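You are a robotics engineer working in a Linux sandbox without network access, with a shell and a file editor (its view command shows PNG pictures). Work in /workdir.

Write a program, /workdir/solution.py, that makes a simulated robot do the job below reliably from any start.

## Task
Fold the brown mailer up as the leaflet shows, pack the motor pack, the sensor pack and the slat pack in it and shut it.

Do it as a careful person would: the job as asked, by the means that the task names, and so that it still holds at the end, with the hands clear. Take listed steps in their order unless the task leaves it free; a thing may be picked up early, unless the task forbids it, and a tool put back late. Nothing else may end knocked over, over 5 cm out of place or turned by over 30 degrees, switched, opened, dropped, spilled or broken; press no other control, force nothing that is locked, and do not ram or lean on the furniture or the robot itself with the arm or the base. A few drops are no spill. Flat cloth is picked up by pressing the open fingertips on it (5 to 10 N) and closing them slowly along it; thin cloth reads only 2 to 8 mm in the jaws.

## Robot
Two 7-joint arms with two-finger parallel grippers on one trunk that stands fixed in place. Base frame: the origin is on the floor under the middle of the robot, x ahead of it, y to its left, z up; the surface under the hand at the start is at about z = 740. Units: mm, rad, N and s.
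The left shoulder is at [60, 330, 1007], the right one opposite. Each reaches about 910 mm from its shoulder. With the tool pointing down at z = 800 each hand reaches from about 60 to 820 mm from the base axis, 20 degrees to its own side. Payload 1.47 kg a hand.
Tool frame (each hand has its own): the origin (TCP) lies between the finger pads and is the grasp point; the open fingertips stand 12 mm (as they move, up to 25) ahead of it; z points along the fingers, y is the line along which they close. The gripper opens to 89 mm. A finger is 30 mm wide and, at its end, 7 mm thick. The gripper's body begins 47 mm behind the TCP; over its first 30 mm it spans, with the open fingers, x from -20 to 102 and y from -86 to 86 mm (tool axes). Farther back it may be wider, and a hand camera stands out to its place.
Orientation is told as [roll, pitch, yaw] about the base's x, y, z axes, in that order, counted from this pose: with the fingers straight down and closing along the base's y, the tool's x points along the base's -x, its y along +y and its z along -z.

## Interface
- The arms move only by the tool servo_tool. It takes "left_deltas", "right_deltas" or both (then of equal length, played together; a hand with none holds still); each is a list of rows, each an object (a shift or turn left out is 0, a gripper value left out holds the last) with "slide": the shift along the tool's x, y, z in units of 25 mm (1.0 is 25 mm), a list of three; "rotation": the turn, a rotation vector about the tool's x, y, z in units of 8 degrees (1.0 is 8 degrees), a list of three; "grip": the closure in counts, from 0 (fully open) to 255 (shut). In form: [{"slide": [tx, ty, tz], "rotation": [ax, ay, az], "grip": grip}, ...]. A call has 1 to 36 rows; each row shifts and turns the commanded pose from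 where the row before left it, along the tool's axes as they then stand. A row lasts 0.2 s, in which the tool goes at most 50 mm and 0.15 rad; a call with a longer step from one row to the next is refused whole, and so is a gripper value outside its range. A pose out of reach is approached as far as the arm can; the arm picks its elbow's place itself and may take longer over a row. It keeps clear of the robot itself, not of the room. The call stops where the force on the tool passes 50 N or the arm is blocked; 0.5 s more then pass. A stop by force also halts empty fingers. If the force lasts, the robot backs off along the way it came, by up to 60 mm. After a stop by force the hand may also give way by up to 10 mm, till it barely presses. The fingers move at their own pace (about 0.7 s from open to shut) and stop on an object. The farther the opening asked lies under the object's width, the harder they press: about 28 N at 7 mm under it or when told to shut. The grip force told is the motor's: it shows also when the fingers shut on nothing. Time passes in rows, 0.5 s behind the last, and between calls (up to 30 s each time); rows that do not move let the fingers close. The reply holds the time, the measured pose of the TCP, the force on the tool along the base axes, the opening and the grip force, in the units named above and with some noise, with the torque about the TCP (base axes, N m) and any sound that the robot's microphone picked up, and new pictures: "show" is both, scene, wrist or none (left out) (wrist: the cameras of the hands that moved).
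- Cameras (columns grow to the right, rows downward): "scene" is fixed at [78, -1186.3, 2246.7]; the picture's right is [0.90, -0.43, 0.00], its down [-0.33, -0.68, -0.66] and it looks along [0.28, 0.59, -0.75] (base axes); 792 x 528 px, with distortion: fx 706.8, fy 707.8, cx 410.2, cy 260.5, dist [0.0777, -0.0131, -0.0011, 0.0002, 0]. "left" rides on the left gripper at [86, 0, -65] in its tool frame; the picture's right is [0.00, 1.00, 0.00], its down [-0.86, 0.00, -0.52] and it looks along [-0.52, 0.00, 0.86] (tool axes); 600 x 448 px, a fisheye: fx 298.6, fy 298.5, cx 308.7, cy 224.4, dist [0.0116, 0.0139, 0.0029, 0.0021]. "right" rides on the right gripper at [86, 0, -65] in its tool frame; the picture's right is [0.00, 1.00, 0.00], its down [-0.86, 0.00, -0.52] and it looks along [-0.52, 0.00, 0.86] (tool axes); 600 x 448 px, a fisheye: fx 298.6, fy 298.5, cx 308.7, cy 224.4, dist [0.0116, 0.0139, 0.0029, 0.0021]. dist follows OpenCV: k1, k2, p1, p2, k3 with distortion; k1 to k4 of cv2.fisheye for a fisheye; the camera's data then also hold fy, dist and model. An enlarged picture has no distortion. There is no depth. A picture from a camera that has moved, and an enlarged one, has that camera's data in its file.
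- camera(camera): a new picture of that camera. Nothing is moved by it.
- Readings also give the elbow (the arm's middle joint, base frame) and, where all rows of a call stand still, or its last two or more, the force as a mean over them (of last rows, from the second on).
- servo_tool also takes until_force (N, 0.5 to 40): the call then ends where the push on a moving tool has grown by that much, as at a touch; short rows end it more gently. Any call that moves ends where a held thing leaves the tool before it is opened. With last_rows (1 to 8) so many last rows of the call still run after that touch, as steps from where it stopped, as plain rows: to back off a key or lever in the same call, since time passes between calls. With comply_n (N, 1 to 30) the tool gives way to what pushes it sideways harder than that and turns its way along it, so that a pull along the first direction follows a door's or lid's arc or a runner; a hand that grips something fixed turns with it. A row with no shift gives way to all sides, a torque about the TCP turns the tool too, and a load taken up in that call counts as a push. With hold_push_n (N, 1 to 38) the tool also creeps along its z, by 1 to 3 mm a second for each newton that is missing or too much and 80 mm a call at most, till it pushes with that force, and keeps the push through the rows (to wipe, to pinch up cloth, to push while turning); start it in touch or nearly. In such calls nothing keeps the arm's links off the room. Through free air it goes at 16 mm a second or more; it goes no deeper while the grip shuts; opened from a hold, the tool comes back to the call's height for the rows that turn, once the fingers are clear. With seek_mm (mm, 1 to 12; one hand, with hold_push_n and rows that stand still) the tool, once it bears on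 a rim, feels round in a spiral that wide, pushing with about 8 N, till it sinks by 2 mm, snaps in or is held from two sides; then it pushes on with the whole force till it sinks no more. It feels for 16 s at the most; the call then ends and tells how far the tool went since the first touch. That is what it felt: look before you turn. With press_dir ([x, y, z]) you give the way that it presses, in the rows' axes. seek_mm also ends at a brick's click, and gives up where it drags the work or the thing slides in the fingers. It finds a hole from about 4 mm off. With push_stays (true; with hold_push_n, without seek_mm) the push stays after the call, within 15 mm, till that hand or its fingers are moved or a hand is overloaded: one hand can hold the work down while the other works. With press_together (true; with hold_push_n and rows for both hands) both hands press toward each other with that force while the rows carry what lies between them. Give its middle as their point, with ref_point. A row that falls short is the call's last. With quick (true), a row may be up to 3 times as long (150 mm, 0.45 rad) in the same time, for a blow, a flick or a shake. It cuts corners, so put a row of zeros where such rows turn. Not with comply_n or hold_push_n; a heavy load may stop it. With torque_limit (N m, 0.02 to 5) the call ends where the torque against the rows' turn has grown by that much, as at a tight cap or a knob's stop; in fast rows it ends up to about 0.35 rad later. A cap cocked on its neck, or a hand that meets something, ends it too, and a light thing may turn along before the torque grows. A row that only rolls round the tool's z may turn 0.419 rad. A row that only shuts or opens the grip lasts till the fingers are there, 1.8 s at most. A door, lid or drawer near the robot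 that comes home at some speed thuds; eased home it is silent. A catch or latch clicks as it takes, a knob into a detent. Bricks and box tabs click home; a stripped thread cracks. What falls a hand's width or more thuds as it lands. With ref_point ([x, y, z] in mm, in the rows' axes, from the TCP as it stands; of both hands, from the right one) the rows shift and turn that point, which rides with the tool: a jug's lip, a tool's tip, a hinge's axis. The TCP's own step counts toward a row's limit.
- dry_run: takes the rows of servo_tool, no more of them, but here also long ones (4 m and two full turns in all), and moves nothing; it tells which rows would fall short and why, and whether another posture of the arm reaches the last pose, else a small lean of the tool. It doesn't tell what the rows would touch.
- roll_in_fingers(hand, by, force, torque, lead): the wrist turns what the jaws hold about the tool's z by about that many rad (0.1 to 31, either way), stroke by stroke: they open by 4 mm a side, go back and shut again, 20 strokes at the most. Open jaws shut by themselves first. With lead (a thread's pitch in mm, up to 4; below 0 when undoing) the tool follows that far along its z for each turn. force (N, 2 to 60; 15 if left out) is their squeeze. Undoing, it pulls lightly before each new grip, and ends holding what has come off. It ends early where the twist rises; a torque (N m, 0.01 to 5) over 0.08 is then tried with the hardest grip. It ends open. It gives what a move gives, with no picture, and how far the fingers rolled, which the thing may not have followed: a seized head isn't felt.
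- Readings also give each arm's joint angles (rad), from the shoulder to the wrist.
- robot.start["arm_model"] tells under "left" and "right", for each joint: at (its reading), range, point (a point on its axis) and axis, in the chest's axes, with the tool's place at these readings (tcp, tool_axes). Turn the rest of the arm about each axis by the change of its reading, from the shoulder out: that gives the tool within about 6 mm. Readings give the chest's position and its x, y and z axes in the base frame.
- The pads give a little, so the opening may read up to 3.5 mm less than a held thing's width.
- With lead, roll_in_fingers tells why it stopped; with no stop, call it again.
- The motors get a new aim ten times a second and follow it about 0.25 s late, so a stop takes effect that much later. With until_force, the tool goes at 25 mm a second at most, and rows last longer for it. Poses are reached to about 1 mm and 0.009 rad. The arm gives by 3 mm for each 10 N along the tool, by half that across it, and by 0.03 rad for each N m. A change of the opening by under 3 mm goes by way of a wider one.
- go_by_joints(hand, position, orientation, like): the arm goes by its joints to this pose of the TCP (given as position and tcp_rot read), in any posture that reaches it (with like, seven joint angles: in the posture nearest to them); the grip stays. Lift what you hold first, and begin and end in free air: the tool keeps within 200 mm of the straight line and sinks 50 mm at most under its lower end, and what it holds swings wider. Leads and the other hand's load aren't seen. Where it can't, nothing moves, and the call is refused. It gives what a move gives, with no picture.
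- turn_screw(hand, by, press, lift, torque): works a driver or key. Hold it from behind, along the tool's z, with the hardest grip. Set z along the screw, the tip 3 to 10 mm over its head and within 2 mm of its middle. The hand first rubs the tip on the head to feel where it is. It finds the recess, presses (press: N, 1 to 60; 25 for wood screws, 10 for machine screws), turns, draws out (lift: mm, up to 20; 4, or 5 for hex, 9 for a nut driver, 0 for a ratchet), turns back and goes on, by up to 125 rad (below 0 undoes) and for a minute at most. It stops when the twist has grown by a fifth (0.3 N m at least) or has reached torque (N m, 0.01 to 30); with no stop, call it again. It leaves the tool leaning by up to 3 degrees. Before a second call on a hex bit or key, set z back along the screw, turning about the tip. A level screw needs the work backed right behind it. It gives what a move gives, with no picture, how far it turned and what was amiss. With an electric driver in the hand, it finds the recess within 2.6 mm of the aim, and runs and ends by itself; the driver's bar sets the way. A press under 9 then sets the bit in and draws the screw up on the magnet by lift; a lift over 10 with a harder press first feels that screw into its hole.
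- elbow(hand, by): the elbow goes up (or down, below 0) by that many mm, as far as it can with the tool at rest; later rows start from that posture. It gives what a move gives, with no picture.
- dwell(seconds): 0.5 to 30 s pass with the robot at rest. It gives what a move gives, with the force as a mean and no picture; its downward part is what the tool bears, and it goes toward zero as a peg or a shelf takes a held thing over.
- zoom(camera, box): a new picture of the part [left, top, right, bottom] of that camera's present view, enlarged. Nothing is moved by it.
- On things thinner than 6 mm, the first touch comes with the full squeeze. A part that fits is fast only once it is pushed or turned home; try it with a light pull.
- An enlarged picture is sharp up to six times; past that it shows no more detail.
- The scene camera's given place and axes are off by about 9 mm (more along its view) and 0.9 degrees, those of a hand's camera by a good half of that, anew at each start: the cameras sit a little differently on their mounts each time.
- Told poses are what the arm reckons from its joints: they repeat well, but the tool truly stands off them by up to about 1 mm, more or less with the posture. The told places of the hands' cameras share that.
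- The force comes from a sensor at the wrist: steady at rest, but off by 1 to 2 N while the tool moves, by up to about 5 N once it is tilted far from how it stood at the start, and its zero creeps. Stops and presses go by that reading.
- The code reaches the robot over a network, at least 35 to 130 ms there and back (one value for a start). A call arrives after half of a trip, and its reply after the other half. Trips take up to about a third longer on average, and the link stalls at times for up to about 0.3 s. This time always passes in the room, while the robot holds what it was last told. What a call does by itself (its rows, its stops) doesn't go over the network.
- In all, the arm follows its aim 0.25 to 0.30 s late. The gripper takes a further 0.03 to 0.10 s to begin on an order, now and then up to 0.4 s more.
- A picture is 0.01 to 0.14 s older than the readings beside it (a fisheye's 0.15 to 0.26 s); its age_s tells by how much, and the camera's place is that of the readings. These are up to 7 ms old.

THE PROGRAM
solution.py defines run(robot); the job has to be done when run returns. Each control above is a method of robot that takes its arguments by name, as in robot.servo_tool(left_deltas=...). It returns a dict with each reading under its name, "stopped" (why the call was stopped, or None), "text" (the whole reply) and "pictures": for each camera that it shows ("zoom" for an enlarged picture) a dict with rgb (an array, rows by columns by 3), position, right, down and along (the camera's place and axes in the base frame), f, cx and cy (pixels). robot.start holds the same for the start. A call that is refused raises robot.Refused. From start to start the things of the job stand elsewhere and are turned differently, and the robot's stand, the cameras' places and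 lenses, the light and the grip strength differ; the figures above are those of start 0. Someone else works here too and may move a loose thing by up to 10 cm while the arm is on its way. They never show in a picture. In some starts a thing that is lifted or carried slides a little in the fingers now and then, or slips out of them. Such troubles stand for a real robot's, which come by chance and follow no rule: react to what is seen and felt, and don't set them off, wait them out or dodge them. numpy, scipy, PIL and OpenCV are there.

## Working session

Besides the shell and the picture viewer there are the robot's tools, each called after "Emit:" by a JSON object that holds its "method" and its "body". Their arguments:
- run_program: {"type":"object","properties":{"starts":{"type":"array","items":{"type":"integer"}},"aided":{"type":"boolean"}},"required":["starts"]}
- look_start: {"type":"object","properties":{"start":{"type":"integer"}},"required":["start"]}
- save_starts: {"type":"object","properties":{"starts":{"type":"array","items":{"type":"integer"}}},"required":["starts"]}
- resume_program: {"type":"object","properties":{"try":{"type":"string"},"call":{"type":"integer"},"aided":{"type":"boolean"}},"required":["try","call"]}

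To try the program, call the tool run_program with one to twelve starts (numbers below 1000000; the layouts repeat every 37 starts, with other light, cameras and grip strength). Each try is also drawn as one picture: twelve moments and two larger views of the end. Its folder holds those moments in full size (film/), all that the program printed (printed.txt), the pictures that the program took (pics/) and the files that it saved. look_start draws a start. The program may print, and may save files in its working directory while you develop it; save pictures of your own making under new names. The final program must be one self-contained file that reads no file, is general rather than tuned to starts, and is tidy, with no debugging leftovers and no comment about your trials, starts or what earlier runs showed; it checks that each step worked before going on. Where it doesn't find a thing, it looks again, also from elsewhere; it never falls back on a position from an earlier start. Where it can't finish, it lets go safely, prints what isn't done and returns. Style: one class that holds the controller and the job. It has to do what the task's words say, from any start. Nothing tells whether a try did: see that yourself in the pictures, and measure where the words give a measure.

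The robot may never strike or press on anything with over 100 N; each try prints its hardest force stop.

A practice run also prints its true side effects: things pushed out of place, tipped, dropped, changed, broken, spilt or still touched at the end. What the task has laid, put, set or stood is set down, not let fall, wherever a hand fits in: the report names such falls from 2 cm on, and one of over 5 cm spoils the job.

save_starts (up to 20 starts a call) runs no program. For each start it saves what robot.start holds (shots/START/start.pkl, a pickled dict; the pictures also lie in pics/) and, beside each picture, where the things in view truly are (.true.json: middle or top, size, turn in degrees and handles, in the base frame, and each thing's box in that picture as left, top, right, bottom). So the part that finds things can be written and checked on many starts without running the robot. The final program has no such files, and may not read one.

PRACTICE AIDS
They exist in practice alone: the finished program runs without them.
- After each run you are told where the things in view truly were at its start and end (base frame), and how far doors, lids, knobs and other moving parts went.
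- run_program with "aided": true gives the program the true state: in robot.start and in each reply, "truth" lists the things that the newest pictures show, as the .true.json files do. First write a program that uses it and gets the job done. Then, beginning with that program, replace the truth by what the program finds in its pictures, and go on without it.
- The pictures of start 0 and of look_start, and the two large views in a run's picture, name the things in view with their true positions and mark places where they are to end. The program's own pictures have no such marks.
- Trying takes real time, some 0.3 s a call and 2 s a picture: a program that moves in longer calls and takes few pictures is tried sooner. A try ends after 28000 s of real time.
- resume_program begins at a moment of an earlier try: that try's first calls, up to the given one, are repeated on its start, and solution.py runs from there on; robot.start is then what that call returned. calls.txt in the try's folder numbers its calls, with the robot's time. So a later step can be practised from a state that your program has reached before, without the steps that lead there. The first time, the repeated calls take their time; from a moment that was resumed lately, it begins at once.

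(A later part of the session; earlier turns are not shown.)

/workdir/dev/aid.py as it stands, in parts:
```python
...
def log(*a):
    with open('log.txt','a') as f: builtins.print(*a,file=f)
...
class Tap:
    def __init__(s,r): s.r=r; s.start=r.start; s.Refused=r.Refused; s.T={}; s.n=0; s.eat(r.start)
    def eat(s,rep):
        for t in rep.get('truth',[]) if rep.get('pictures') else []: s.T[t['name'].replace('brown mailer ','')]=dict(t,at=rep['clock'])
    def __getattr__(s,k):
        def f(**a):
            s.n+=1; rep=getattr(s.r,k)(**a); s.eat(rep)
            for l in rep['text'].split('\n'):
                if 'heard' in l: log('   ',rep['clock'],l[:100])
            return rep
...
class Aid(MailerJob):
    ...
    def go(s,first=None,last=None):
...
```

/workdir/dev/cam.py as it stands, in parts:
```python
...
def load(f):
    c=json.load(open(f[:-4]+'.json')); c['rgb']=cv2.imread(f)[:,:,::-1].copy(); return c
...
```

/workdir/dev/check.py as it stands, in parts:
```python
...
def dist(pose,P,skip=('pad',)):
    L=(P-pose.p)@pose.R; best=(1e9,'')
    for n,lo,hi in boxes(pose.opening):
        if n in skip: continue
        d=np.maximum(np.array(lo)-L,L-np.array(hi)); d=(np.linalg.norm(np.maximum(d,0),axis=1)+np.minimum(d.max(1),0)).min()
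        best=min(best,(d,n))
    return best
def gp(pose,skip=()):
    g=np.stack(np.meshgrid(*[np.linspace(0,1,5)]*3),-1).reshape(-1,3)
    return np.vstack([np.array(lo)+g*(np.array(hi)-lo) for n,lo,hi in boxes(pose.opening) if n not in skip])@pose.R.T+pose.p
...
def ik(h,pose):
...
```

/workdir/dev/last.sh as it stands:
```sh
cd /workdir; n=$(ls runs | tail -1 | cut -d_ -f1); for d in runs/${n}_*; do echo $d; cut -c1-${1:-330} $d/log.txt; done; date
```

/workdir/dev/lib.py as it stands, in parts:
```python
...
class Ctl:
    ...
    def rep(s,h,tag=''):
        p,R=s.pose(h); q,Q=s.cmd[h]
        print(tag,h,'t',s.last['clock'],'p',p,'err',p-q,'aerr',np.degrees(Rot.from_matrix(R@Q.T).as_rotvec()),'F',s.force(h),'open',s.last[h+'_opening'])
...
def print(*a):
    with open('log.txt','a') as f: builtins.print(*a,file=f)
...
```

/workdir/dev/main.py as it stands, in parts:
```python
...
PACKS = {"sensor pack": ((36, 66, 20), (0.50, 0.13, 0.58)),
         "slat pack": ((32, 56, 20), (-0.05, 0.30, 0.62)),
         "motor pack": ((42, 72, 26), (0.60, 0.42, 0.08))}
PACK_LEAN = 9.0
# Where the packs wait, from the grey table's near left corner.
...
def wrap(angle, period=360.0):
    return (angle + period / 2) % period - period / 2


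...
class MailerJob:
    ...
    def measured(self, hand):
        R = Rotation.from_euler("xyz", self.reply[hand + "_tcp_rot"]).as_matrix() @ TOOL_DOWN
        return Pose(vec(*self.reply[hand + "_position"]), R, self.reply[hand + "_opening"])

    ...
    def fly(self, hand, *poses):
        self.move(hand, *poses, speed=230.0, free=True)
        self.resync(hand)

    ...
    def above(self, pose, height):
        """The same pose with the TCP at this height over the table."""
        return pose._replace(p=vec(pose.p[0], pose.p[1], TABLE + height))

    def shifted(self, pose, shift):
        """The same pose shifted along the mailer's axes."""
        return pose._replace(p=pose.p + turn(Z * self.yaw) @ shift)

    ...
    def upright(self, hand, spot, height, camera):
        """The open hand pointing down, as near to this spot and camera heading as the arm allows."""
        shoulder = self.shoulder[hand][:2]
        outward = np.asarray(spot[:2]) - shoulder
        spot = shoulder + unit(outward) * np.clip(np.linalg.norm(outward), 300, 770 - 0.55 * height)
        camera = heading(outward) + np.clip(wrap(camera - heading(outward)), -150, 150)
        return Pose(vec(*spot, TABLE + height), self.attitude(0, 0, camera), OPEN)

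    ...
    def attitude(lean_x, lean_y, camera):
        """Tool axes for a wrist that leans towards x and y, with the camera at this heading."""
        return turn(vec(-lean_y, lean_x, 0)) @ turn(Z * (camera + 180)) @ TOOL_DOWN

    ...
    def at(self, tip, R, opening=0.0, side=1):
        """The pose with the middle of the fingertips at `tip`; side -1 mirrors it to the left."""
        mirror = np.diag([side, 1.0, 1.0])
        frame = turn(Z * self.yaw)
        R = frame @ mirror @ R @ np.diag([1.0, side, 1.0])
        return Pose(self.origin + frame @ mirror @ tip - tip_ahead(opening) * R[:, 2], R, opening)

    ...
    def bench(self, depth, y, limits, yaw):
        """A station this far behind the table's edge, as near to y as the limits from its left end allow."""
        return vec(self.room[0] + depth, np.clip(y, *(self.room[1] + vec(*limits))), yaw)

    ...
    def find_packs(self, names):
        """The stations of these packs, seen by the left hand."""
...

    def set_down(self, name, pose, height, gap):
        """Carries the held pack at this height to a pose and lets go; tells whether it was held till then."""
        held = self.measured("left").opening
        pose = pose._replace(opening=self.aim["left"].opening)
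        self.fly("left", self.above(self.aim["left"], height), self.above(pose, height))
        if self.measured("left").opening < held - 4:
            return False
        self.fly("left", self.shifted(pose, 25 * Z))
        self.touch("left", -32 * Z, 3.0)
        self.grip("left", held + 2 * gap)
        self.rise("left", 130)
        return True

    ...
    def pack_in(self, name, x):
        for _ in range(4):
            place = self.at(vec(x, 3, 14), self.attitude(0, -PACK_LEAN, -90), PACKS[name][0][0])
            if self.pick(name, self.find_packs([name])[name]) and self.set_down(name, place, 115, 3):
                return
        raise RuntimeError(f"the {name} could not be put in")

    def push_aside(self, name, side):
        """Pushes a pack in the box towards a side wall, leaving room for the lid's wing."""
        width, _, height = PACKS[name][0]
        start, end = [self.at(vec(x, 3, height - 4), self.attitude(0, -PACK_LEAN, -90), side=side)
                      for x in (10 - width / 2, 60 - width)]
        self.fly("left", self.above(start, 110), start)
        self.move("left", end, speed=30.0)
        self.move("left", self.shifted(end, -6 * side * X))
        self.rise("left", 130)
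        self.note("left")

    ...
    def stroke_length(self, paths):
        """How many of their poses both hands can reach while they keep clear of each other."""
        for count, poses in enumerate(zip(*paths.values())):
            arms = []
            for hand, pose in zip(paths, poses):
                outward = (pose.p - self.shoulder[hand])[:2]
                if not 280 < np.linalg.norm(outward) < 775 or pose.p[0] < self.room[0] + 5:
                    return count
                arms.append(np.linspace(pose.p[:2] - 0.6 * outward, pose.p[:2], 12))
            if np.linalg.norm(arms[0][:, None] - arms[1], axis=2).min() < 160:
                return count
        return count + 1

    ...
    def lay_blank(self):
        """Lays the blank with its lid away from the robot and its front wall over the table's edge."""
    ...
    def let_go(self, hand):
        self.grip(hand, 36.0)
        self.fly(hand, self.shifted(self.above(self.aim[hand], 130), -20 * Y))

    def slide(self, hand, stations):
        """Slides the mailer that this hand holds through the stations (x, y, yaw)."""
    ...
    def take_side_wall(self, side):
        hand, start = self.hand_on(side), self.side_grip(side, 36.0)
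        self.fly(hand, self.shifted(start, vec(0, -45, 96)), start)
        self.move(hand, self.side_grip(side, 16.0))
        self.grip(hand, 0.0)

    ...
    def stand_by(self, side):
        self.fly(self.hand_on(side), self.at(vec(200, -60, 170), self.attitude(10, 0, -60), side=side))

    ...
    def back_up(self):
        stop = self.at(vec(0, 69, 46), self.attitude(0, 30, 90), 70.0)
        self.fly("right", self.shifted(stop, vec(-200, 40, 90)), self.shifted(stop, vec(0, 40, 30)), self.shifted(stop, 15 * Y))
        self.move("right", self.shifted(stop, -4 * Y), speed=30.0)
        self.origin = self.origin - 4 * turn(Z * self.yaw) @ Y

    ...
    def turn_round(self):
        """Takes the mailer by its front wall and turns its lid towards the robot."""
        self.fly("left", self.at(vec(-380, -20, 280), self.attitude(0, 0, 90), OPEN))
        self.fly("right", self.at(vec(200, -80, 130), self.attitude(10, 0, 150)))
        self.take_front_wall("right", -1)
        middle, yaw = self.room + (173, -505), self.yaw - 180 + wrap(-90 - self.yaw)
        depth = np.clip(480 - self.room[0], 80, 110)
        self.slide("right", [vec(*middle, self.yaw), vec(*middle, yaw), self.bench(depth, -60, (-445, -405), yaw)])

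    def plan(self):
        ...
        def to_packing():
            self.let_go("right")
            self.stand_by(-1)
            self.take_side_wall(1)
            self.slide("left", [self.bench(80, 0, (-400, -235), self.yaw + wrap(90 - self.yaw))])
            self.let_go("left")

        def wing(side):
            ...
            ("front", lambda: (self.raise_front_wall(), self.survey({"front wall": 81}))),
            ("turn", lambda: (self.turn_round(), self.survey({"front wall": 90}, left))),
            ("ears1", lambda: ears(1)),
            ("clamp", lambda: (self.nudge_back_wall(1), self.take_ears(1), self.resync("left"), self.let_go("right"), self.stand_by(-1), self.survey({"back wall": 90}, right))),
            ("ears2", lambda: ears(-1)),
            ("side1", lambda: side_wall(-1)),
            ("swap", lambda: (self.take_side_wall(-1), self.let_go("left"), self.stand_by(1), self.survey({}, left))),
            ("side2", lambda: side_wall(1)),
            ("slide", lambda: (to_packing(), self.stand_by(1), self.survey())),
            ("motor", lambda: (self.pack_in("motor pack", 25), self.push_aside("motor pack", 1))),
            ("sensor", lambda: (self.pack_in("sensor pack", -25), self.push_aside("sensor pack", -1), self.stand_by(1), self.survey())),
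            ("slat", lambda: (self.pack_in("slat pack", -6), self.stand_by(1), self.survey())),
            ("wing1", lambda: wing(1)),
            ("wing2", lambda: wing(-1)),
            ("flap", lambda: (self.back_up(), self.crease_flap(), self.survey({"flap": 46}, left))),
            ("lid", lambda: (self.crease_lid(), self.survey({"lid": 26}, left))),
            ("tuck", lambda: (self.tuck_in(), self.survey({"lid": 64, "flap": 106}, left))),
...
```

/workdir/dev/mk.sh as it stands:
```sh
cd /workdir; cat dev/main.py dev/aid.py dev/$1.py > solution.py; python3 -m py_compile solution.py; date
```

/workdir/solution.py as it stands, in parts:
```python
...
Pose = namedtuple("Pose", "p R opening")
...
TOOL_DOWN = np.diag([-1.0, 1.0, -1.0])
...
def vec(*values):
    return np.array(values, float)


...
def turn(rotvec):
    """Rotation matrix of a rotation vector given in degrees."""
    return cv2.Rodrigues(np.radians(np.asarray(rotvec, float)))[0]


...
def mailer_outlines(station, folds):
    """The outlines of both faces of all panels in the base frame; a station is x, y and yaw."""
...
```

Emit:
{"method": "run_program", "body": {"starts": [12,31,9], "aided": true}}

```text
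start 12: the program crashed; ended at 4 s after 4 calls; force stops 0; side effects: none; picture: runs/043_start12/film.png
truly, at the start (base frame, mm): brown mailer middle [590.0, -333.0, 741.0], turned -105.0 degrees; motor pack middle [455.0, 160.0, 753.0], turned -135.0 degrees; brown mailer inside top [594.0, -334.0, 743.0], turned -105.0 degrees; sensor pack middle [412.0, 78.0, 750.0], turned 90.0 degrees; slat pack middle [428.0, -192.0, 750.0], turned 130.0 degrees; brown mailer right front ear middle [482.0, -416.0, 741.0], turned to -0.0 degrees (shut 90.0, open 0.0); brown mailer front wall middle [509.0, -311.0, 741.0], turned to 0.0 degrees (shut 90.0, open 0.0); brown mailer right outer wall middle [559.0, -448.0, 741.0], turned to -0.0 degrees (shut 90.0, open 0.0); brown mailer right wall top middle [550.0, -481.0, 741.0], turned to 0.0 degrees (shut 90.0, open 0.0); brown mailer right inner wall middle [542.0, -513.0, 741.0], turned to 0.0 degrees (shut 90.0, open 0.0); folded pink t-shirt middle [650.0, 47.0, 771.0], turned -89.0 degrees; brown mailer left front ear middle [538.0, -206.0, 741.0], turned to -0.0 degrees (shut 90.0, open 0.0); folded pink t-shirt middle [658.0, 52.0, 750.0], turned -91.0 degrees; brown mailer right back ear middle [642.0, -460.0, 741.0], turned to 0.0 degrees (shut 90.0, open 0.0); brown mailer back wall middle [672.0, -355.0, 741.0], turned to -0.0 degrees (shut 90.0, open 0.0); brown mailer left outer wall middle [621.0, -218.0, 741.0], turned to -0.0 degrees (shut 90.0, open 0.0)
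truly, at the end (base frame, mm): brown mailer middle [590.0, -333.0, 741.0], turned -105.0 degrees; motor pack middle [455.0, 160.0, 753.0], turned -135.0 degrees; brown mailer inside top [594.0, -334.0, 743.0], turned -105.0 degrees; sensor pack middle [412.0, 78.0, 750.0], turned 90.0 degrees; slat pack middle [428.0, -192.0, 750.0], turned 130.0 degrees; folded pink t-shirt middle [650.0, 47.0, 771.0], turned -89.0 degrees; brown mailer right back ear middle [642.0, -460.0, 741.0], turned to 0.0 degrees (shut 90.0, open 0.0); brown mailer right inner wall middle [542.0, -513.0, 741.0], turned to 0.0 degrees (shut 90.0, open 0.0); brown mailer right lid wing middle [726.0, -473.0, 741.0], turned to 0.0 degrees (shut 90.0, open 0.0); brown mailer right wall top middle [550.0, -481.0, 741.0], turned to 0.0 degrees (shut 90.0, open 0.0); folded pink t-shirt middle [658.0, 52.0, 750.0], turned -91.0 degrees; laundry basket middle [625.0, -713.0, 775.0], turned -90.0 degrees; brown mailer left inner wall middle [639.0, -153.0, 741.0], turned to 0.0 degrees (shut 90.0, open 0.0); brown mailer right outer wall middle [559.0, -448.0, 741.0], turned to -0.0 degrees (shut 90.0, open 0.0); pink t-shirt middle [738.0, -715.0, 759.0], its own corners (two of the hem, then the upper outer ends) [[640.0, -762.0, 786.0], [636.0, -710.0, 751.0], [663.0, -658.0, 753.0], [802.0, -831.0, 794.0]], the middle of its top edge [843.0, -604.0, 771.0], 32% lying open; brown mailer left wall top middle [630.0, -185.0, 741.0], turned to 0.0 degrees (shut 90.0, open 0.0)
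truly, parts that move: brown mailer right front ear turns from 90 (shut) to 0 (open) degrees: -0 at the start, -0 to -0 on the way, -0 at the end; brown mailer front wall turns from 90 (shut) to 0 (open) degrees: 0 at the start, 0 to 0 on the way, 0 at the end; brown mailer right outer wall turns from 90 (shut) to 0 (open) degrees: -0 at the start, -0 to -0 on the way, -0 at the end; brown mailer right wall top turns from 90 (shut) to 0 (open) degrees: 0 at the start, 0 to 0 on the way, 0 at the end; brown mailer right inner wall turns from 90 (shut) to 0 (open) degrees: 0 at the start, 0 to 0 on the way, 0 at the end; brown mailer left front ear turns from 90 (shut) to 0 (open) degrees: -0 at the start, -0 to -0 on the way, -0 at the end; brown mailer right back ear turns from 90 (shut) to 0 (open) degrees: 0 at the start, 0 to 0 on the way, 0 at the end; brown mailer back wall turns from 90 (shut) to 0 (open) degrees: -0 at the start, -0 to -0 on the way, -0 at the end
lution.py", line 1117, in go
    try: f()
         ~^^
  File "solution.py", line 538, in look_round
    views += self.look({hand: self.lookout(hand, camera, height) for hand in HANDS.values()})
             ~~~~~~~~~^^^^^^^^^^^^^^^^^^^^^^^^^^^^^^^^^^^^^^^^^^^^^^^^^^^^^^^^^^^^^^^^^^^^^^^
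  File "solution.py", line 458, in look
    return [self.view(hand) for hand in poses]
            ~~~~~~~~~^^^^^^
  File "solution.py", line 1083, in view
    v=super().view(hand,picture); v.picture['reply']={k:x for k,x in s.reply.items() if k not in('pictures','truth','text')}
  File "solution.py", line 326, in view
    picture = picture or self.robot.camera(camera=hand)["pictures"][hand]
                         ~~~~~~~~~~~~~~~~~^^^^^^^^^^^^^
  File "solution.py", line 1048, in f
    s.n+=1; rep=getattr(s.r,k)(**a); s.eat(rep)
                                     ~~~~~^^^^^
  File "solution.py", line 1045, in eat
    for t in rep.get('truth',[]) if rep.get('pictures') else []: s.T[t['name'].replace('brown mailer ','')]=dict(t,at=rep['clock'])
                                                                                                                      ~~~^^^^^^^^^
KeyError: 'clock'

During handling of the above exception, another exception occurred:

Traceback (most recent call last):
  File "solution.py", line 1126, in run
    Aid(robot).go(None,'lay')
    ~~~~~~~~~~~~~^^^^^^^^^^^^
  File "solution.py", line 1119, in go
    log('FAIL',s.step,s.reply['clock'],repr(x)[:200],[t.name+':%d'%t.lineno for t in traceback.extract_tb(x.__traceback__)][2:]); s.note(); return
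                                                                                                                                  ~~~~~~^^
  File "solution.py", line 1080, in note
    s.robot.camera(camera=cam)
    ~~~~~~~~~~~~~~^^^^^^^^^^^^
  File "solution.py", line 1048, in f
    s.n+=1; rep=getattr(s.r,k)(**a); s.eat(rep)
                                     ~~~~~^^^^^
  File "solution.py", line 1045, in eat
    for t in rep.get('truth',[]) if rep.get('pictures') else []: s.T[t['name'].replace('brown mailer ','')]=dict(t,at=rep['clock'])
                                                                                                                      ~~~^^^^^^^^^
KeyError: 'clock'

start 31: the program crashed; ended at 11 s after 5 calls; force stops 0; side effects: none; picture: runs/043_start31/film.png
truly, at the start (base frame, mm): brown mailer middle [544.0, -112.0, 741.0], turned -92.0 degrees; motor pack middle [556.0, 264.0, 753.0], turned -161.0 degrees; brown mailer inside top [548.0, -112.0, 743.0], turned -92.0 degrees; sensor pack middle [478.0, 60.0, 750.0], turned 175.0 degrees; slat pack middle [524.0, 177.0, 750.0], turned -113.0 degrees; brown mailer right front ear middle [456.0, -217.0, 741.0], turned to -0.0 degrees (shut 90.0, open 0.0); brown mailer front wall middle [460.0, -108.0, 741.0], turned to -0.0 degrees (shut 90.0, open 0.0); brown mailer right outer wall middle [539.0, -230.0, 741.0], turned to -0.0 degrees (shut 90.0, open 0.0); brown mailer right wall top middle [537.0, -264.0, 741.0], turned to 0.0 degrees (shut 90.0, open 0.0); brown mailer right inner wall middle [536.0, -297.0, 741.0], turned to 0.0 degrees (shut 90.0, open 0.0); brown mailer left front ear middle [465.0, 1.0, 741.0], turned to -0.0 degrees (shut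 90.0, open 0.0); brown mailer right back ear middle [622.0, -224.0, 741.0], turned to 0.0 degrees (shut 90.0, open 0.0); brown mailer back wall middle [628.0, -115.0, 741.0], turned to -0.0 degrees (shut 90.0, open 0.0); brown mailer left outer wall middle [549.0, 7.0, 741.0], turned to -0.0 degrees (shut 90.0, open 0.0); brown mailer left wall top middle [550.0, 41.0, 741.0], turned to 0.0 degrees (shut 90.0, open 0.0); brown mailer left inner wall middle [552.0, 74.0, 741.0], turned to 0.0 degrees (shut 90.0, open 0.0)
truly, at the end (base frame, mm): brown mailer middle [544.0, -112.0, 741.0], turned -92.0 degrees; motor pack middle [556.0, 264.0, 753.0], turned -161.0 degrees; brown mailer inside top [548.0, -112.0, 743.0], turned -92.0 degrees; sensor pack middle [478.0, 60.0, 750.0], turned 175.0 degrees; slat pack middle [524.0, 177.0, 750.0], turned -113.0 degrees; folded pink t-shirt middle [750.0, 147.0, 771.0], turned -89.0 degrees; brown mailer left inner wall middle [552.0, 74.0, 741.0], turned to 0.0 degrees (shut 90.0, open 0.0); brown mailer left wall top middle [550.0, 41.0, 741.0], turned to 0.0 degrees (shut 90.0, open 0.0); brown mailer right inner wall middle [536.0, -297.0, 741.0], turned to 0.0 degrees (shut 90.0, open 0.0); brown mailer left back ear middle [631.0, -7.0, 741.0], turned to 0.0 degrees (shut 90.0, open 0.0); brown mailer right wall top middle [537.0, -264.0, 741.0], turned to 0.0 degrees (shut 90.0, open 0.0); brown mailer right back ear middle [622.0, -224.0, 741.0], turned to 0.0 degrees (shut 90.0, open 0.0); brown mailer left outer wall middle [549.0, 7.0, 741.0], turned to -0.0 degrees (shut 90.0, open 0.0); folded pink t-shirt middle [758.0, 152.0, 750.0], turned -91.0 degrees; brown mailer right outer wall middle [539.0,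 -230.0, 741.0], turned to -0.0 degrees (shut 90.0, open 0.0); brown mailer right lid wing middle [707.0, -218.0, 741.0], turned to 0.0 degrees (shut 90.0, open 0.0)
truly, parts that move: brown mailer right front ear turns from 90 (shut) to 0 (open) degrees: -0 at the start, -0 to -0 on the way, -0 at the end; brown mailer front wall turns from 90 (shut) to 0 (open) degrees: -0 at the start, -0 to -0 on the way, -0 at the end; brown mailer right outer wall turns from 90 (shut) to 0 (open) degrees: -0 at the start, -0 to -0 on the way, -0 at the end; brown mailer right wall top turns from 90 (shut) to 0 (open) degrees: 0 at the start, 0 to 0 on the way, 0 at the end; brown mailer right inner wall turns from 90 (shut) to 0 (open) degrees: 0 at the start, 0 to 0 on the way, 0 at the end; brown mailer left front ear turns from 90 (shut) to 0 (open) degrees: -0 at the start, -0 to -0 on the way, -0 at the end; brown mailer right back ear turns from 90 (shut) to 0 (open) degrees: 0 at the start, 0 to 0 on the way, 0 at the end; brown mailer back wall turns from 90 (shut) to 0 (open) degrees: -0 at the start, -0 to -0 on the way, -0 at the end
lution.py", line 1117, in go
    try: f()
         ~^^
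  File "solution.py", line 538, in look_round
    views += self.look({hand: self.lookout(hand, camera, height) for hand in HANDS.values()})
             ~~~~~~~~~^^^^^^^^^^^^^^^^^^^^^^^^^^^^^^^^^^^^^^^^^^^^^^^^^^^^^^^^^^^^^^^^^^^^^^^
  File "solution.py", line 458, in look
    return [self.view(hand) for hand in poses]
            ~~~~~~~~~^^^^^^
  File "solution.py", line 1083, in view
    v=super().view(hand,picture); v.picture['reply']={k:x for k,x in s.reply.items() if k not in('pictures','truth','text')}
  File "solution.py", line 326, in view
    picture = picture or self.robot.camera(camera=hand)["pictures"][hand]
                         ~~~~~~~~~~~~~~~~~^^^^^^^^^^^^^
  File "solution.py", line 1048, in f
    s.n+=1; rep=getattr(s.r,k)(**a); s.eat(rep)
                                     ~~~~~^^^^^
  File "solution.py", line 1045, in eat
    for t in rep.get('truth',[]) if rep.get('pictures') else []: s.T[t['name'].replace('brown mailer ','')]=dict(t,at=rep['clock'])
                                                                                                                      ~~~^^^^^^^^^
KeyError: 'clock'

During handling of the above exception, another exception occurred:

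Traceback (most recent call last):
  File "solution.py", line 1126, in run
    Aid(robot).go(None,'lay')
    ~~~~~~~~~~~~~^^^^^^^^^^^^
  File "solution.py", line 1119, in go
    log('FAIL',s.step,s.reply['clock'],repr(x)[:200],[t.name+':%d'%t.lineno for t in traceback.extract_tb(x.__traceback__)][2:]); s.note(); return
                                                                                                                                  ~~~~~~^^
  File "solution.py", line 1080, in note
    s.robot.camera(camera=cam)
    ~~~~~~~~~~~~~~^^^^^^^^^^^^
  File "solution.py", line 1048, in f
    s.n+=1; rep=getattr(s.r,k)(**a); s.eat(rep)
                                     ~~~~~^^^^^
  File "solution.py", line 1045, in eat
    for t in rep.get('truth',[]) if rep.get('pictures') else []: s.T[t['name'].replace('brown mailer ','')]=dict(t,at=rep['clock'])
                                                                                                                      ~~~^^^^^^^^^
KeyError: 'clock'

start 9: the program crashed; ended at 11 s after 5 calls; force stops 0; side effects: none; picture: runs/043_start9/film.png
truly, at the start (base frame, mm): brown mailer middle [588.0, -286.0, 741.0], turned 39.0 degrees; motor pack middle [423.0, -5.0, 753.0], turned 72.0 degrees; brown mailer inside top [586.0, -283.0, 743.0], turned 39.0 degrees; sensor pack middle [446.0, 230.0, 750.0], turned 171.0 degrees; slat pack middle [451.0, 156.0, 750.0], turned -92.0 degrees; brown mailer left back ear middle [452.0, -289.0, 741.0], turned to 0.0 degrees (shut 90.0, open 0.0); brown mailer left outer wall middle [496.0, -361.0, 741.0], turned to -0.0 degrees (shut 90.0, open 0.0); brown mailer left wall top middle [469.0, -382.0, 741.0], turned to 0.0 degrees (shut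 90.0, open 0.0); brown mailer left inner wall middle [443.0, -403.0, 741.0], turned to 0.0 degrees (shut 90.0, open 0.0); brown mailer back wall middle [535.0, -220.0, 741.0], turned to -0.0 degrees (shut 90.0, open 0.0); brown mailer left lid wing middle [406.0, -217.0, 741.0], turned to 0.0 degrees (shut 90.0, open 0.0); brown mailer left front ear middle [556.0, -419.0, 741.0], turned to -0.0 degrees (shut 90.0, open 0.0); folded pink t-shirt middle [650.0, 147.0, 771.0], turned -89.0 degrees; brown mailer lid middle [483.0, -155.0, 741.0], turned to -0.0 degrees (shut 90.0, open 0.0); brown mailer tuck flap middle [434.0, -94.0, 741.0], turned to -0.0 degrees (shut 90.0, open 0.0); brown mailer front wall middle [641.0, -351.0, 741.0], turned to 0.0 degrees (shut 90.0, open 0.0)
truly, at the end (base frame, mm): brown mailer middle [588.0, -286.0, 741.0], turned 39.0 degrees; motor pack middle [423.0, -5.0, 753.0], turned 72.0 degrees; brown mailer inside top [586.0, -283.0, 743.0], turned 39.0 degrees; sensor pack middle [446.0, 230.0, 750.0], turned 171.0 degrees; slat pack middle [451.0, 156.0, 750.0], turned -92.0 degrees; brown mailer left front ear middle [556.0, -419.0, 741.0], turned to -0.0 degrees (shut 90.0, open 0.0); brown mailer right lid wing middle [561.0, -93.0, 741.0], turned to 0.0 degrees (shut 90.0, open 0.0); laundry basket middle [625.0, -613.0, 775.0], turned -90.0 degrees; brown mailer front wall middle [641.0, -351.0, 741.0], turned to 0.0 degrees (shut 90.0, open 0.0); pink t-shirt middle [513.0, -613.0, 760.0], its own corners (two of the hem, then the upper outer ends) [[606.0, -685.0, 796.0], [611.0, -630.0, 749.0], [599.0, -531.0, 781.0], [440.0, -735.0, 780.0]], the middle of its top edge [395.0, -498.0, 773.0], 32% lying open; brown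 mailer right back ear middle [621.0, -153.0, 741.0], turned to 0.0 degrees (shut 90.0, open 0.0); folded pink t-shirt middle [650.0, 147.0, 771.0], turned -89.0 degrees; brown mailer left outer wall middle [496.0, -361.0, 741.0], turned to -0.0 degrees (shut 90.0, open 0.0); brown mailer left wall top middle [469.0, -382.0, 741.0], turned to 0.0 degrees (shut 90.0, open 0.0); brown mailer tuck flap middle [434.0, -94.0, 741.0], turned to -0.0 degrees (shut 90.0, open 0.0); brown mailer lid middle [483.0, -155.0, 741.0], turned to -0.0 degrees (shut 90.0, open 0.0)
truly, parts that move: brown mailer left back ear turns from 90 (shut) to 0 (open) degrees: 0 at the start, 0 to 0 on the way, 0 at the end; brown mailer left outer wall turns from 90 (shut) to 0 (open) degrees: -0 at the start, -0 to -0 on the way, -0 at the end; brown mailer left wall top turns from 90 (shut) to 0 (open) degrees: 0 at the start, 0 to 0 on the way, 0 at the end; brown mailer left inner wall turns from 90 (shut) to 0 (open) degrees: 0 at the start, 0 to 0 on the way, 0 at the end; brown mailer back wall turns from 90 (shut) to 0 (open) degrees: -0 at the start, -0 to -0 on the way, -0 at the end; brown mailer left lid wing turns from 90 (shut) to 0 (open) degrees: 0 at the start, 0 to 0 on the way, 0 at the end; brown mailer left front ear turns from 90 (shut) to 0 (open) degrees: -0 at the start, -0 to -0 on the way, -0 at the end; brown mailer lid turns from 90 (shut) to 0 (open) degrees: -0 at the start, -0 to -0 on the way, -0 at the end
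lution.py", line 1117, in go
    try: f()
         ~^^
  File "solution.py", line 538, in look_round
    views += self.look({hand: self.lookout(hand, camera, height) for hand in HANDS.values()})
             ~~~~~~~~~^^^^^^^^^^^^^^^^^^^^^^^^^^^^^^^^^^^^^^^^^^^^^^^^^^^^^^^^^^^^^^^^^^^^^^^
  File "solution.py", line 458, in look
    return [self.view(hand) for hand in poses]
            ~~~~~~~~~^^^^^^
  File "solution.py", line 1083, in view
    v=super().view(hand,picture); v.picture['reply']={k:x for k,x in s.reply.items() if k not in('pictures','truth','text')}
  File "solution.py", line 326, in view
    picture = picture or self.robot.camera(camera=hand)["pictures"][hand]
                         ~~~~~~~~~~~~~~~~~^^^^^^^^^^^^^
  File "solution.py", line 1048, in f
    s.n+=1; rep=getattr(s.r,k)(**a); s.eat(rep)
                                     ~~~~~^^^^^
  File "solution.py", line 1045, in eat
    for t in rep.get('truth',[]) if rep.get('pictures') else []: s.T[t['name'].replace('brown mailer ','')]=dict(t,at=rep['clock'])
                                                                                                                      ~~~^^^^^^^^^
KeyError: 'clock'

During handling of the above exception, another exception occurred:

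Traceback (most recent call last):
  File "solution.py", line 1126, in run
    Aid(robot).go(None,'lay')
    ~~~~~~~~~~~~~^^^^^^^^^^^^
  File "solution.py", line 1119, in go
    log('FAIL',s.step,s.reply['clock'],repr(x)[:200],[t.name+':%d'%t.lineno for t in traceback.extract_tb(x.__traceback__)][2:]); s.note(); return
                                                                                                                                  ~~~~~~^^
  File "solution.py", line 1080, in note
    s.robot.camera(camera=cam)
    ~~~~~~~~~~~~~~^^^^^^^^^^^^
  File "solution.py", line 1048, in f
    s.n+=1; rep=getattr(s.r,k)(**a); s.eat(rep)
                                     ~~~~~^^^^^
  File "solution.py", line 1045, in eat
    for t in rep.get('truth',[]) if rep.get('pictures') else []: s.T[t['name'].replace('brown mailer ','')]=dict(t,at=rep['clock'])
                                                                                                                      ~~~^^^^^^^^^
KeyError: 'clock'
```

```bash
cd /workdir && sh dev/last.sh 220
```

```text
runs/043_start12
FAIL look 3.4 KeyError('clock') ['look:458', 'view:1083', 'view:326', 'f:1048', 'eat:1045']
runs/043_start31
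FAIL look 11.0 KeyError('clock') ['look:458', 'view:1083', 'view:326', 'f:1048', 'eat:1045']
runs/043_start9
FAIL look 11.2 KeyError('clock') ['look:458', 'view:1083', 'view:326', 'f:1048', 'eat:1045']
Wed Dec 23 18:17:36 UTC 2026
```

```bash
cd /workdir && python3 - <<'E'
s=open('dev/aid.py').read()
s=s.replace("    def eat(s,rep):\n","    def eat(s,rep):\n        s.clock=rep.get('clock',s.__dict__.get('clock',0))\n").replace("at=rep['clock']","at=s.clock").replace("log('   ',rep['clock']","log('   ',s.clock")
open('dev/aid.py','w').write(s)
E
cat > dev/mock.py <<'E'
"""kinematic dry run of the whole plan: reach, j7, hand-hand, hand-room, hand-mailer in flights"""
import sys,pickle,importlib.util,os
import check
from check import np,vec,turn,Z,Rotation,TOOL_DOWN,Pose,ik,dist,gp
os.chdir('/tmp'); open('log.txt','w')
spec=importlib.util.spec_from_file_location('sol','/workdir/solution.py'); S=importlib.util.module_from_spec(spec); spec.loader.exec_module(S)
class Rob:
    class Refused(Exception): pass
    def __init__(s,n):
        s.start=pickle.load(open(f'/workdir/shots/{n}/start.pkl','rb')); s.r={k:v for k,v in s.start.items() if k!='pictures'}; s.r.update(stopped=None,text=''); s.worst={}
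    def pose(s,h): return Pose(vec(*s.r[h+'_position']),Rotation.from_euler('xyz',s.r[h+'_tcp_rot']).as_matrix()@TOOL_DOWN,s.r[h+'_opening'])
    def note(s,k,v,lim,x=''):
        if v<lim and v<s.worst.get(k,(1e9,))[0]: s.worst[k]=(round(v,1),x)
    def servo_tool(s,**a):
        f=sys._getframe(1); st=[]
        while f: st.append(f.f_code.co_name); f=f.f_back
        who=[n for n in st if n not in('f','send','move','fly','press','rise','together','touch','look','hold','grip')][0]
        H=[h for h in('left','right') if h+'_deltas' in a]; j=s.job
        for i in range(len(a[H[0]+'_deltas'])):
            for h in H:
                r=a[h+'_deltas'][i]; p=s.pose(h); assert np.linalg.norm(r['slide'])<=2 and np.linalg.norm(r['rotation'])*8<8.59,(who,r)
                s.r[h+'_position']=p.p+p.R@r['slide']*25; s.r[h+'_tcp_rot']=Rotation.from_matrix(p.R@turn(vec(*r['rotation'])*8)@TOOL_DOWN).as_euler('xyz'); s.r[h+'_opening']=88.8*(1-r['grip']/255)
            s.r['clock']=round(s.r['clock']+.2,1)
            if i%2 and i<len(a[H[0]+'_deltas'])-1: continue
            k=(j.step,who)
            s.note(k+('hands',),dist(s.pose('left'),gp(s.pose('right')),())[0],20)
            for h in H:
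                p=s.pose(h); q,e=ik(h,p); s.note(k+(h,'reach'),-e,-2); s.note(k+(h,'j7'),3.14-abs(q[6]),.2)
                if j.room is not None:
                    G=gp(p)-vec(*j.room,740)
                    for n,lo,hi in(('basket',(0,-1100,0),(520,-765,85)),('shirt',(178,-245,0),(418,-25,42)),('leaflet',(528,-1100,0),(630,-505,350)),('pack',(44,-71,0),(116,-29,26))):
                        if n!='pack' or j.step not in('park','motor','sensor','slat','wing1','wing2','flap'): s.note(k+(h,n),np.maximum(lo-G,G-hi).max(1).min(),12)
                if ('fly' in st or 'look' in st):
                    d=dist(p,np.vstack(S.mailer_outlines(j.station,{**j.folds,**j.exp})),()); s.note(k+(h,'mailer'),d[0],1.5,d[1])
        s.r['clock']+=.6
        return dict(s.r)
    def dwell(s,seconds): s.r['clock']+=seconds; return dict(s.r)
    def camera(s,camera): return dict(pictures=s.start['pictures'],text='')
class Dry(S.Aid):
    exp={}; loud=1e9
    def find_mailer(s,views,guess,folds,turns):
        s.found=(s.first if s.station is None else guess),folds,0.03; return s.found
    def survey(s,expected=None,*a,**k):
        s.exp=expected or {}; r=super().survey(expected,*a,**k); s.exp={}; return r
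    def fit(s,v,st,f,**k): return st,f
    def view(s,*a): return None
    def find_corner(s,v): return vec(197,285)+s.d
    def find_pack(s,v,name,*a): return vec(.2,*s.P[name])
    def pick(s,name,*a):
        super().pick(name,*a); return True
    def set_down(s,name,pose,*a):
        s.P[name]=vec(*pose.p[:2],90); return super().set_down(name,pose,*a)
if __name__=='__main__':
  for arg in sys.argv[1:]:
    dx,dy,x,y,yaw=eval(arg); r=Rob(0); j=r.job=Dry(r); j.d=vec(dx,dy); j.first=vec(x,y,yaw)
    j.P={'motor pack':vec(430+dx,dy-60,10),'sensor pack':vec(450+dx,dy+100,60),'slat pack':vec(430+dx,dy+200,120)}
    j.go(); print(arg,'%.0f s'%r.r['clock'],j.robot.n,'calls')
    for k,v in r.worst.items(): print('  ',*k,*v)
  print(*[l for l in open('log.txt') if 'FAIL' in l])
E
sh dev/mk.sh t1; cd dev; python3 mock.py 0,0,571,-218,-111
```

```text
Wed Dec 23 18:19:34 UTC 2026
0,0,571,-218,-111 657 s 307 calls
   lay steer left shirt 11.6 
   ears1 fold_ears left shirt -2.6 
   ears1 fold_ears hands 18.1 
   sensor set_down left mailer -1.6 box
   slat set_down left mailer -0.0 box
FAIL flap 657.1 AttributeError("property 'origin' of 'Dry' object has no setter") ['back_up:955']
```

```bash
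cd /workdir && python3 - <<'E'
s=open('dev/main.py').read()
s=s.replace("self.origin = self.origin - 4 * turn(Z * self.yaw) @ Y","self.station = self.station - 4 * turn(Z * self.yaw) @ Y")
s=s.replace("PACK_LEAN = 9.0","PACK_LEAN = 11.0").replace("80, 110)","80, 100)")
s=s.replace('''    def set_down(self, name, pose, height, gap):
        """Carries the held pack at this height to a pose and lets go; tells whether it was held till then."""
        held = self.measured("left").opening
        pose = pose._replace(opening=self.aim["left"].opening)
        self.fly("left", self.above(self.aim["left"], height), self.above(pose, height))
''','''    def set_down(self, name, pose, height, gap, via=()):
        """Carries the held pack at this height to a pose and lets go; tells whether it was held till then."""
        held, start = self.measured("left").opening, self.aim["left"]
        *via, pose = [stop._replace(opening=start.opening) for stop in (*via, pose)]
        self.fly("left", *[self.above(stop, height) for stop in (start, *via, pose)])
''')
s=s.replace('''self.at(vec(x, 3, 14), self.attitude(0, -PACK_LEAN, -90), PACKS[name][0][0])
            if self.pick(name, self.find_packs([name])[name]) and self.set_down(name, place, 115, 3):''','''self.at(vec(x, 2, 14), self.attitude(0, -PACK_LEAN, -90), PACKS[name][0][0])
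            via = [self.shifted(place, vec(240 - x, -20, 0)), self.shifted(place, -12 * Y)]
            if self.pick(name, self.find_packs([name])[name]) and self.set_down(name, place, 118, 3, via):''')
s=s.replace("vec(x, 3, height - 4)","vec(x, 2, height - 4)")
open('dev/main.py','w').write(s)
E
sh dev/mk.sh t1; cd dev; (python3 mock.py 0,0,571,-218,-111 0,-100,577,-309,-150 0,100,608,-97,76 > /tmp/m1 &  python3 mock.py 100,0,592,-246,-61 100,-100,680,-330,126 100,100,640,-100,0 > /tmp/m2; wait; cat /tmp/m1 /tmp/m2)
```

```text
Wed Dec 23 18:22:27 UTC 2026
0,0,571,-218,-111 736 s 335 calls
   lay steer left shirt 11.6 
   ears1 fold_ears left shirt 2.3 
   ears1 fold_ears hands 18.1 
   lid crease_lid hands 2.2 
   press press_lid left mailer -2.5 pad
0,-100,577,-309,-150 731 s 334 calls
   lay steer right basket -19.0 
   ears1 fold_ears left shirt 2.3 
   ears1 fold_ears hands 18.1 
   slide take_side_wall left reach -612.5 
   lid crease_lid hands 2.2 
   press press_lid left mailer -2.5 pad
0,100,608,-97,76 758 s 342 calls
   ears1 fold_ears left shirt 4.2 
   ears1 fold_ears hands 18.1 
   ears2 fold_ears right basket 0.8 
   side1 raise_side_wall right basket -4.4 
   lid crease_lid hands 2.2 
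   press press_lid left mailer -2.5 pad
FAIL lay 190.4 RuntimeError("the blank does not come to lie at the table's edge") []

100,0,592,-246,-61 735 s 335 calls
   lay steer left shirt 5.1 
   back raise_back_wall right reach -94.1 
   ears1 fold_ears left shirt 7.4 
   ears1 fold_ears hands 18.1 
   slide take_side_wall left reach -604.3 
   lid crease_lid hands 2.2 
   tuck tuck_in left reach -35.8 
   tuck survey left reach -51.4 
   press press_lid left mailer -2.5 pad
100,-100,680,-330,126 190 s 101 calls
   park pick left reach -99.5 
   park set_down left reach -31.9 
   lay steer right basket -5.0 
100,100,640,-100,0 739 s 335 calls
   back raise_back_wall right reach -94.1 
   turn slide right reach -208.0 
   ears1 fold_ears hands 18.1 
   ears2 fold_ears right basket 0.8 
   side1 raise_side_wall right basket -4.4 
   slide take_side_wall left reach -645.8 
   lid crease_lid hands 2.2 
   tuck tuck_in left reach -35.8 
   tuck survey left reach -51.4 
   press press_lid left mailer -2.5 pad
FAIL lay 190.4 RuntimeError("the blank does not come to lie at the table's edge") []
```

```bash
cd /workdir && python3 - <<'E'
s=open('dev/main.py').read()
s=s.replace('''            self.let_go("right")
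            self.stand_by(-1)
            self.take_side_wall(1)
            self.slide("left", [self.bench(80, 0, (-400, -235), self.yaw + wrap(90 - self.yaw))])
            self.let_go("left")
''','''            self.fly("left", self.upright("left", self.room + (40, 100), 280, 0))
            self.slide("right", [self.bench(75, 40, (-400, -245), self.yaw + wrap(90 - self.yaw))])
            self.let_go("right")
''').replace("(to_packing(), self.stand_by(1), self.survey())","(self.stand_by(1), to_packing(), self.stand_by(-1), self.survey())")
s=s.replace("self.room + (173, -505), self.yaw - 180","self.room + (np.clip(530 - self.room[0], 125, 173), -505), self.yaw - 180")
s=s.replace("(-445, -405), yaw","(-432, -405), yaw")
s=s.replace("self.at(vec(0, 69, 46), self.attitude(0, 30, 90), 70.0)","self.at(vec(0, 68, 44), self.attitude(0, 36, 90), 70.0)")
s=s.replace("or pose.p[0] < self.room[0] + 5:","or np.any(pose.p[:2] < self.room + (5, -705)):")
open('dev/main.py','w').write(s)
s=open('dev/mock.py').read()
s=s.replace("-e,-2);","-e,-2,((p.p-j.origin)@turn(Z*j.yaw)).round());")
open('dev/mock.py','w').write(s)
E
sh dev/mk.sh t1; cd dev; (python3 mock.py 0,-100,577,-309,-150 50,-50,639,-279,126 > /tmp/m1 &  python3 mock.py 100,0,592,-246,-61 100,100,640,-100,0 > /tmp/m2; wait; cat /tmp/m1 /tmp/m2)
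```

```text
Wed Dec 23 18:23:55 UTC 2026
0,-100,577,-309,-150 727 s 330 calls
   lay steer right basket -19.0 
   ears1 fold_ears left shirt 2.3 
   ears1 fold_ears hands 18.1 
   lid crease_lid hands 13.3 
   press press_lid left mailer -2.5 pad
50,-50,639,-279,126 188 s 100 calls
FAIL lay 188.0 RuntimeError("the blank does not come to lie at the table's edge") []

100,0,592,-246,-61 732 s 331 calls
   lay steer left shirt 5.1 
   back raise_back_wall right reach -94.1 [  3. 264. 250.]
   ears1 fold_ears left shirt 7.4 
   ears1 fold_ears hands 18.1 
   wing1 take_side_wall right reach -3.9 [-85. -67. 152.]
   lid crease_lid hands 13.3 
   press press_lid left mailer -2.5 pad
100,100,640,-100,0 735 s 331 calls
   back raise_back_wall right reach -94.1 [  3. 264. 250.]
   ears1 fold_ears left shirt 10.9 
   ears1 fold_ears hands 18.1 
   ears2 fold_ears right basket 6.5 
   side1 raise_side_wall right basket -4.4 
   wing1 take_side_wall right reach -3.9 [-85. -67. 152.]
   lid crease_lid hands 13.3 
   press press_lid left mailer -2.5 pad
FAIL lay 188.0 RuntimeError("the blank does not come to lie at the table's edge") []
```

```bash
cd /workdir/dev && cat > c2.py <<'E'
from check import *
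import main
class J(MailerJob):
    def together(s,P):
        for h,p in P.items():
            s.aim[h]=p[-1]
            for q in p[::3]+p[-1:]:
                G=gp(q)-vec(*s.room,740)
                for n,lo,hi in(('basket',(0,-1100,0),(520,-765,85)),('shirt',(178,-245,0),(418,-25,42))):
                    d=np.maximum(lo-G,G-hi).max(1).min()
                    if d<s.w.get(n,(3,))[0]: s.w[n]=(round(d),h,(q.p[:2]-s.room).round())
    def touch(s,*a): pass
    def survey(s): s.log.append(s.station.round())
def go(dx,dy,x,y,yaw):
    j=J(Fake); j.room=vec(357+dx,285+dy); j.station=vec(x,y,yaw); j.log=[]; j.w={}
    try: j.lay_blank(); ok=True
    except RuntimeError: ok=False
    return ok,j
if __name__=='__main__':
    for a in((50,-50,639,-279,126),(0,-100,577,-309,-150)):
        ok,j=go(*a); print(ok,j.log,j.w)
    rng=np.random.default_rng(0); n=0
    while n<150:
        dx,dy=rng.choice([0,0,0,50,50,100]),rng.choice([-100,-50,0,0,50,100]); a=(dx,dy,round(rng.uniform(455,640)),round(rng.uniform(-290,-105)+dy),round(rng.uniform(-180,180)))
        P=np.vstack(mailer_outlines(a[2:],{}))[:,:2]-(dx,dy)
        if P[:,1].min()<-478 or P[:,0].max()>885 or np.any((P[:,0]>535)&(P[:,1]>40)) or P[:,0].min()<300 or a[3]<-340: continue
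        n+=1; ok,j=go(*a)
        if not ok or len(j.log)>3 or any(v[0]<-3 for v in j.w.values()): print(np.array(a),ok,len(j.log),j.log[-1],j.w)
E
python3 c2.py
```

```text
False [array([ 596., -225.,  178.]), array([ 582., -227.,  197.]), array([ 582., -227.,  197.]), array([ 582., -227.,  197.]), array([ 582., -227.,  197.]), array([ 582., -227.,  197.]), array([ 582., -227.,  197.])] {}
True [array([ 432., -220.,  -90.])] {'basket': (-10, 'right', array([ 251., -747.]))}
[   0 -100  590 -218  168] False 7 [ 536. -276.  192.] {}
[  50 -100  590 -276 -170] False 7 [ 585. -276. -167.] {}
[  50    0  566 -112 -154] True 1 [ 487. -131.  -90.] {'shirt': (-9, 'left', array([ 268., -253.]))}
[   0 -100  585 -238  173] False 7 [ 536. -276.  191.] {}
[   0    0  545 -124 -149] True 1 [ 437. -131.  -90.] {'shirt': (-4, 'left', array([ 287., -257.]))}
[  50    0  621 -259 -126] True 1 [ 482. -125.  -90.] {'basket': (-14, 'right', array([ 340., -762.]))}
[   0    0  457 -118  -94] True 1 [ 432. -125.  -90.] {'shirt': (-15, 'left', array([ 191., -246.]))}
[  50  100  608  -32 -142] True 1 [ 490. -124.  -90.] {'shirt': (-8, 'left', array([ 280., -254.]))}
[   0 -100  600 -319 -142] True 1 [ 432. -220.  -90.] {'basket': (-10, 'right', array([ 308., -750.]))}
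[  50    0  575 -145  -74] True 1 [ 482. -125.  -90.] {'shirt': (-9, 'left', array([ 203., -252.]))}
[   0 -100  551 -321  138] False 7 [ 537. -276.  191.] {}
[  50 -100  592 -244  167] False 7 [ 585. -276.  193.] {}
[   0 -100  544 -257  154] False 7 [ 536. -276.  191.] {}
[  50 -100  586 -223  142] False 7 [ 586. -276.  192.] {}
[  50 -100  616 -297  164] False 7 [ 585. -276.  193.] {}
[   0 -100  603 -272  161] False 7 [ 537. -276.  190.] {}
[   0 -100  596 -274  161] False 7 [ 537. -276.  190.] {}
[   0  -50  589 -307 -123] True 1 [ 432. -170.  -90.] {'basket': (-8, 'right', array([ 370., -752.]))}
[   0 -100  594 -214 -161] True 1 [ 436. -226.  -90.] {'shirt': (-8, 'left', array([ 352., -272.]))}
[   0 -100  532 -264  145] False 7 [ 537. -276.  190.] {}
[   0 -100  636 -306  126] False 7 [ 536. -276.  191.] {}
[   0 -100  626 -300  149] False 7 [ 536. -276.  191.] {}
```

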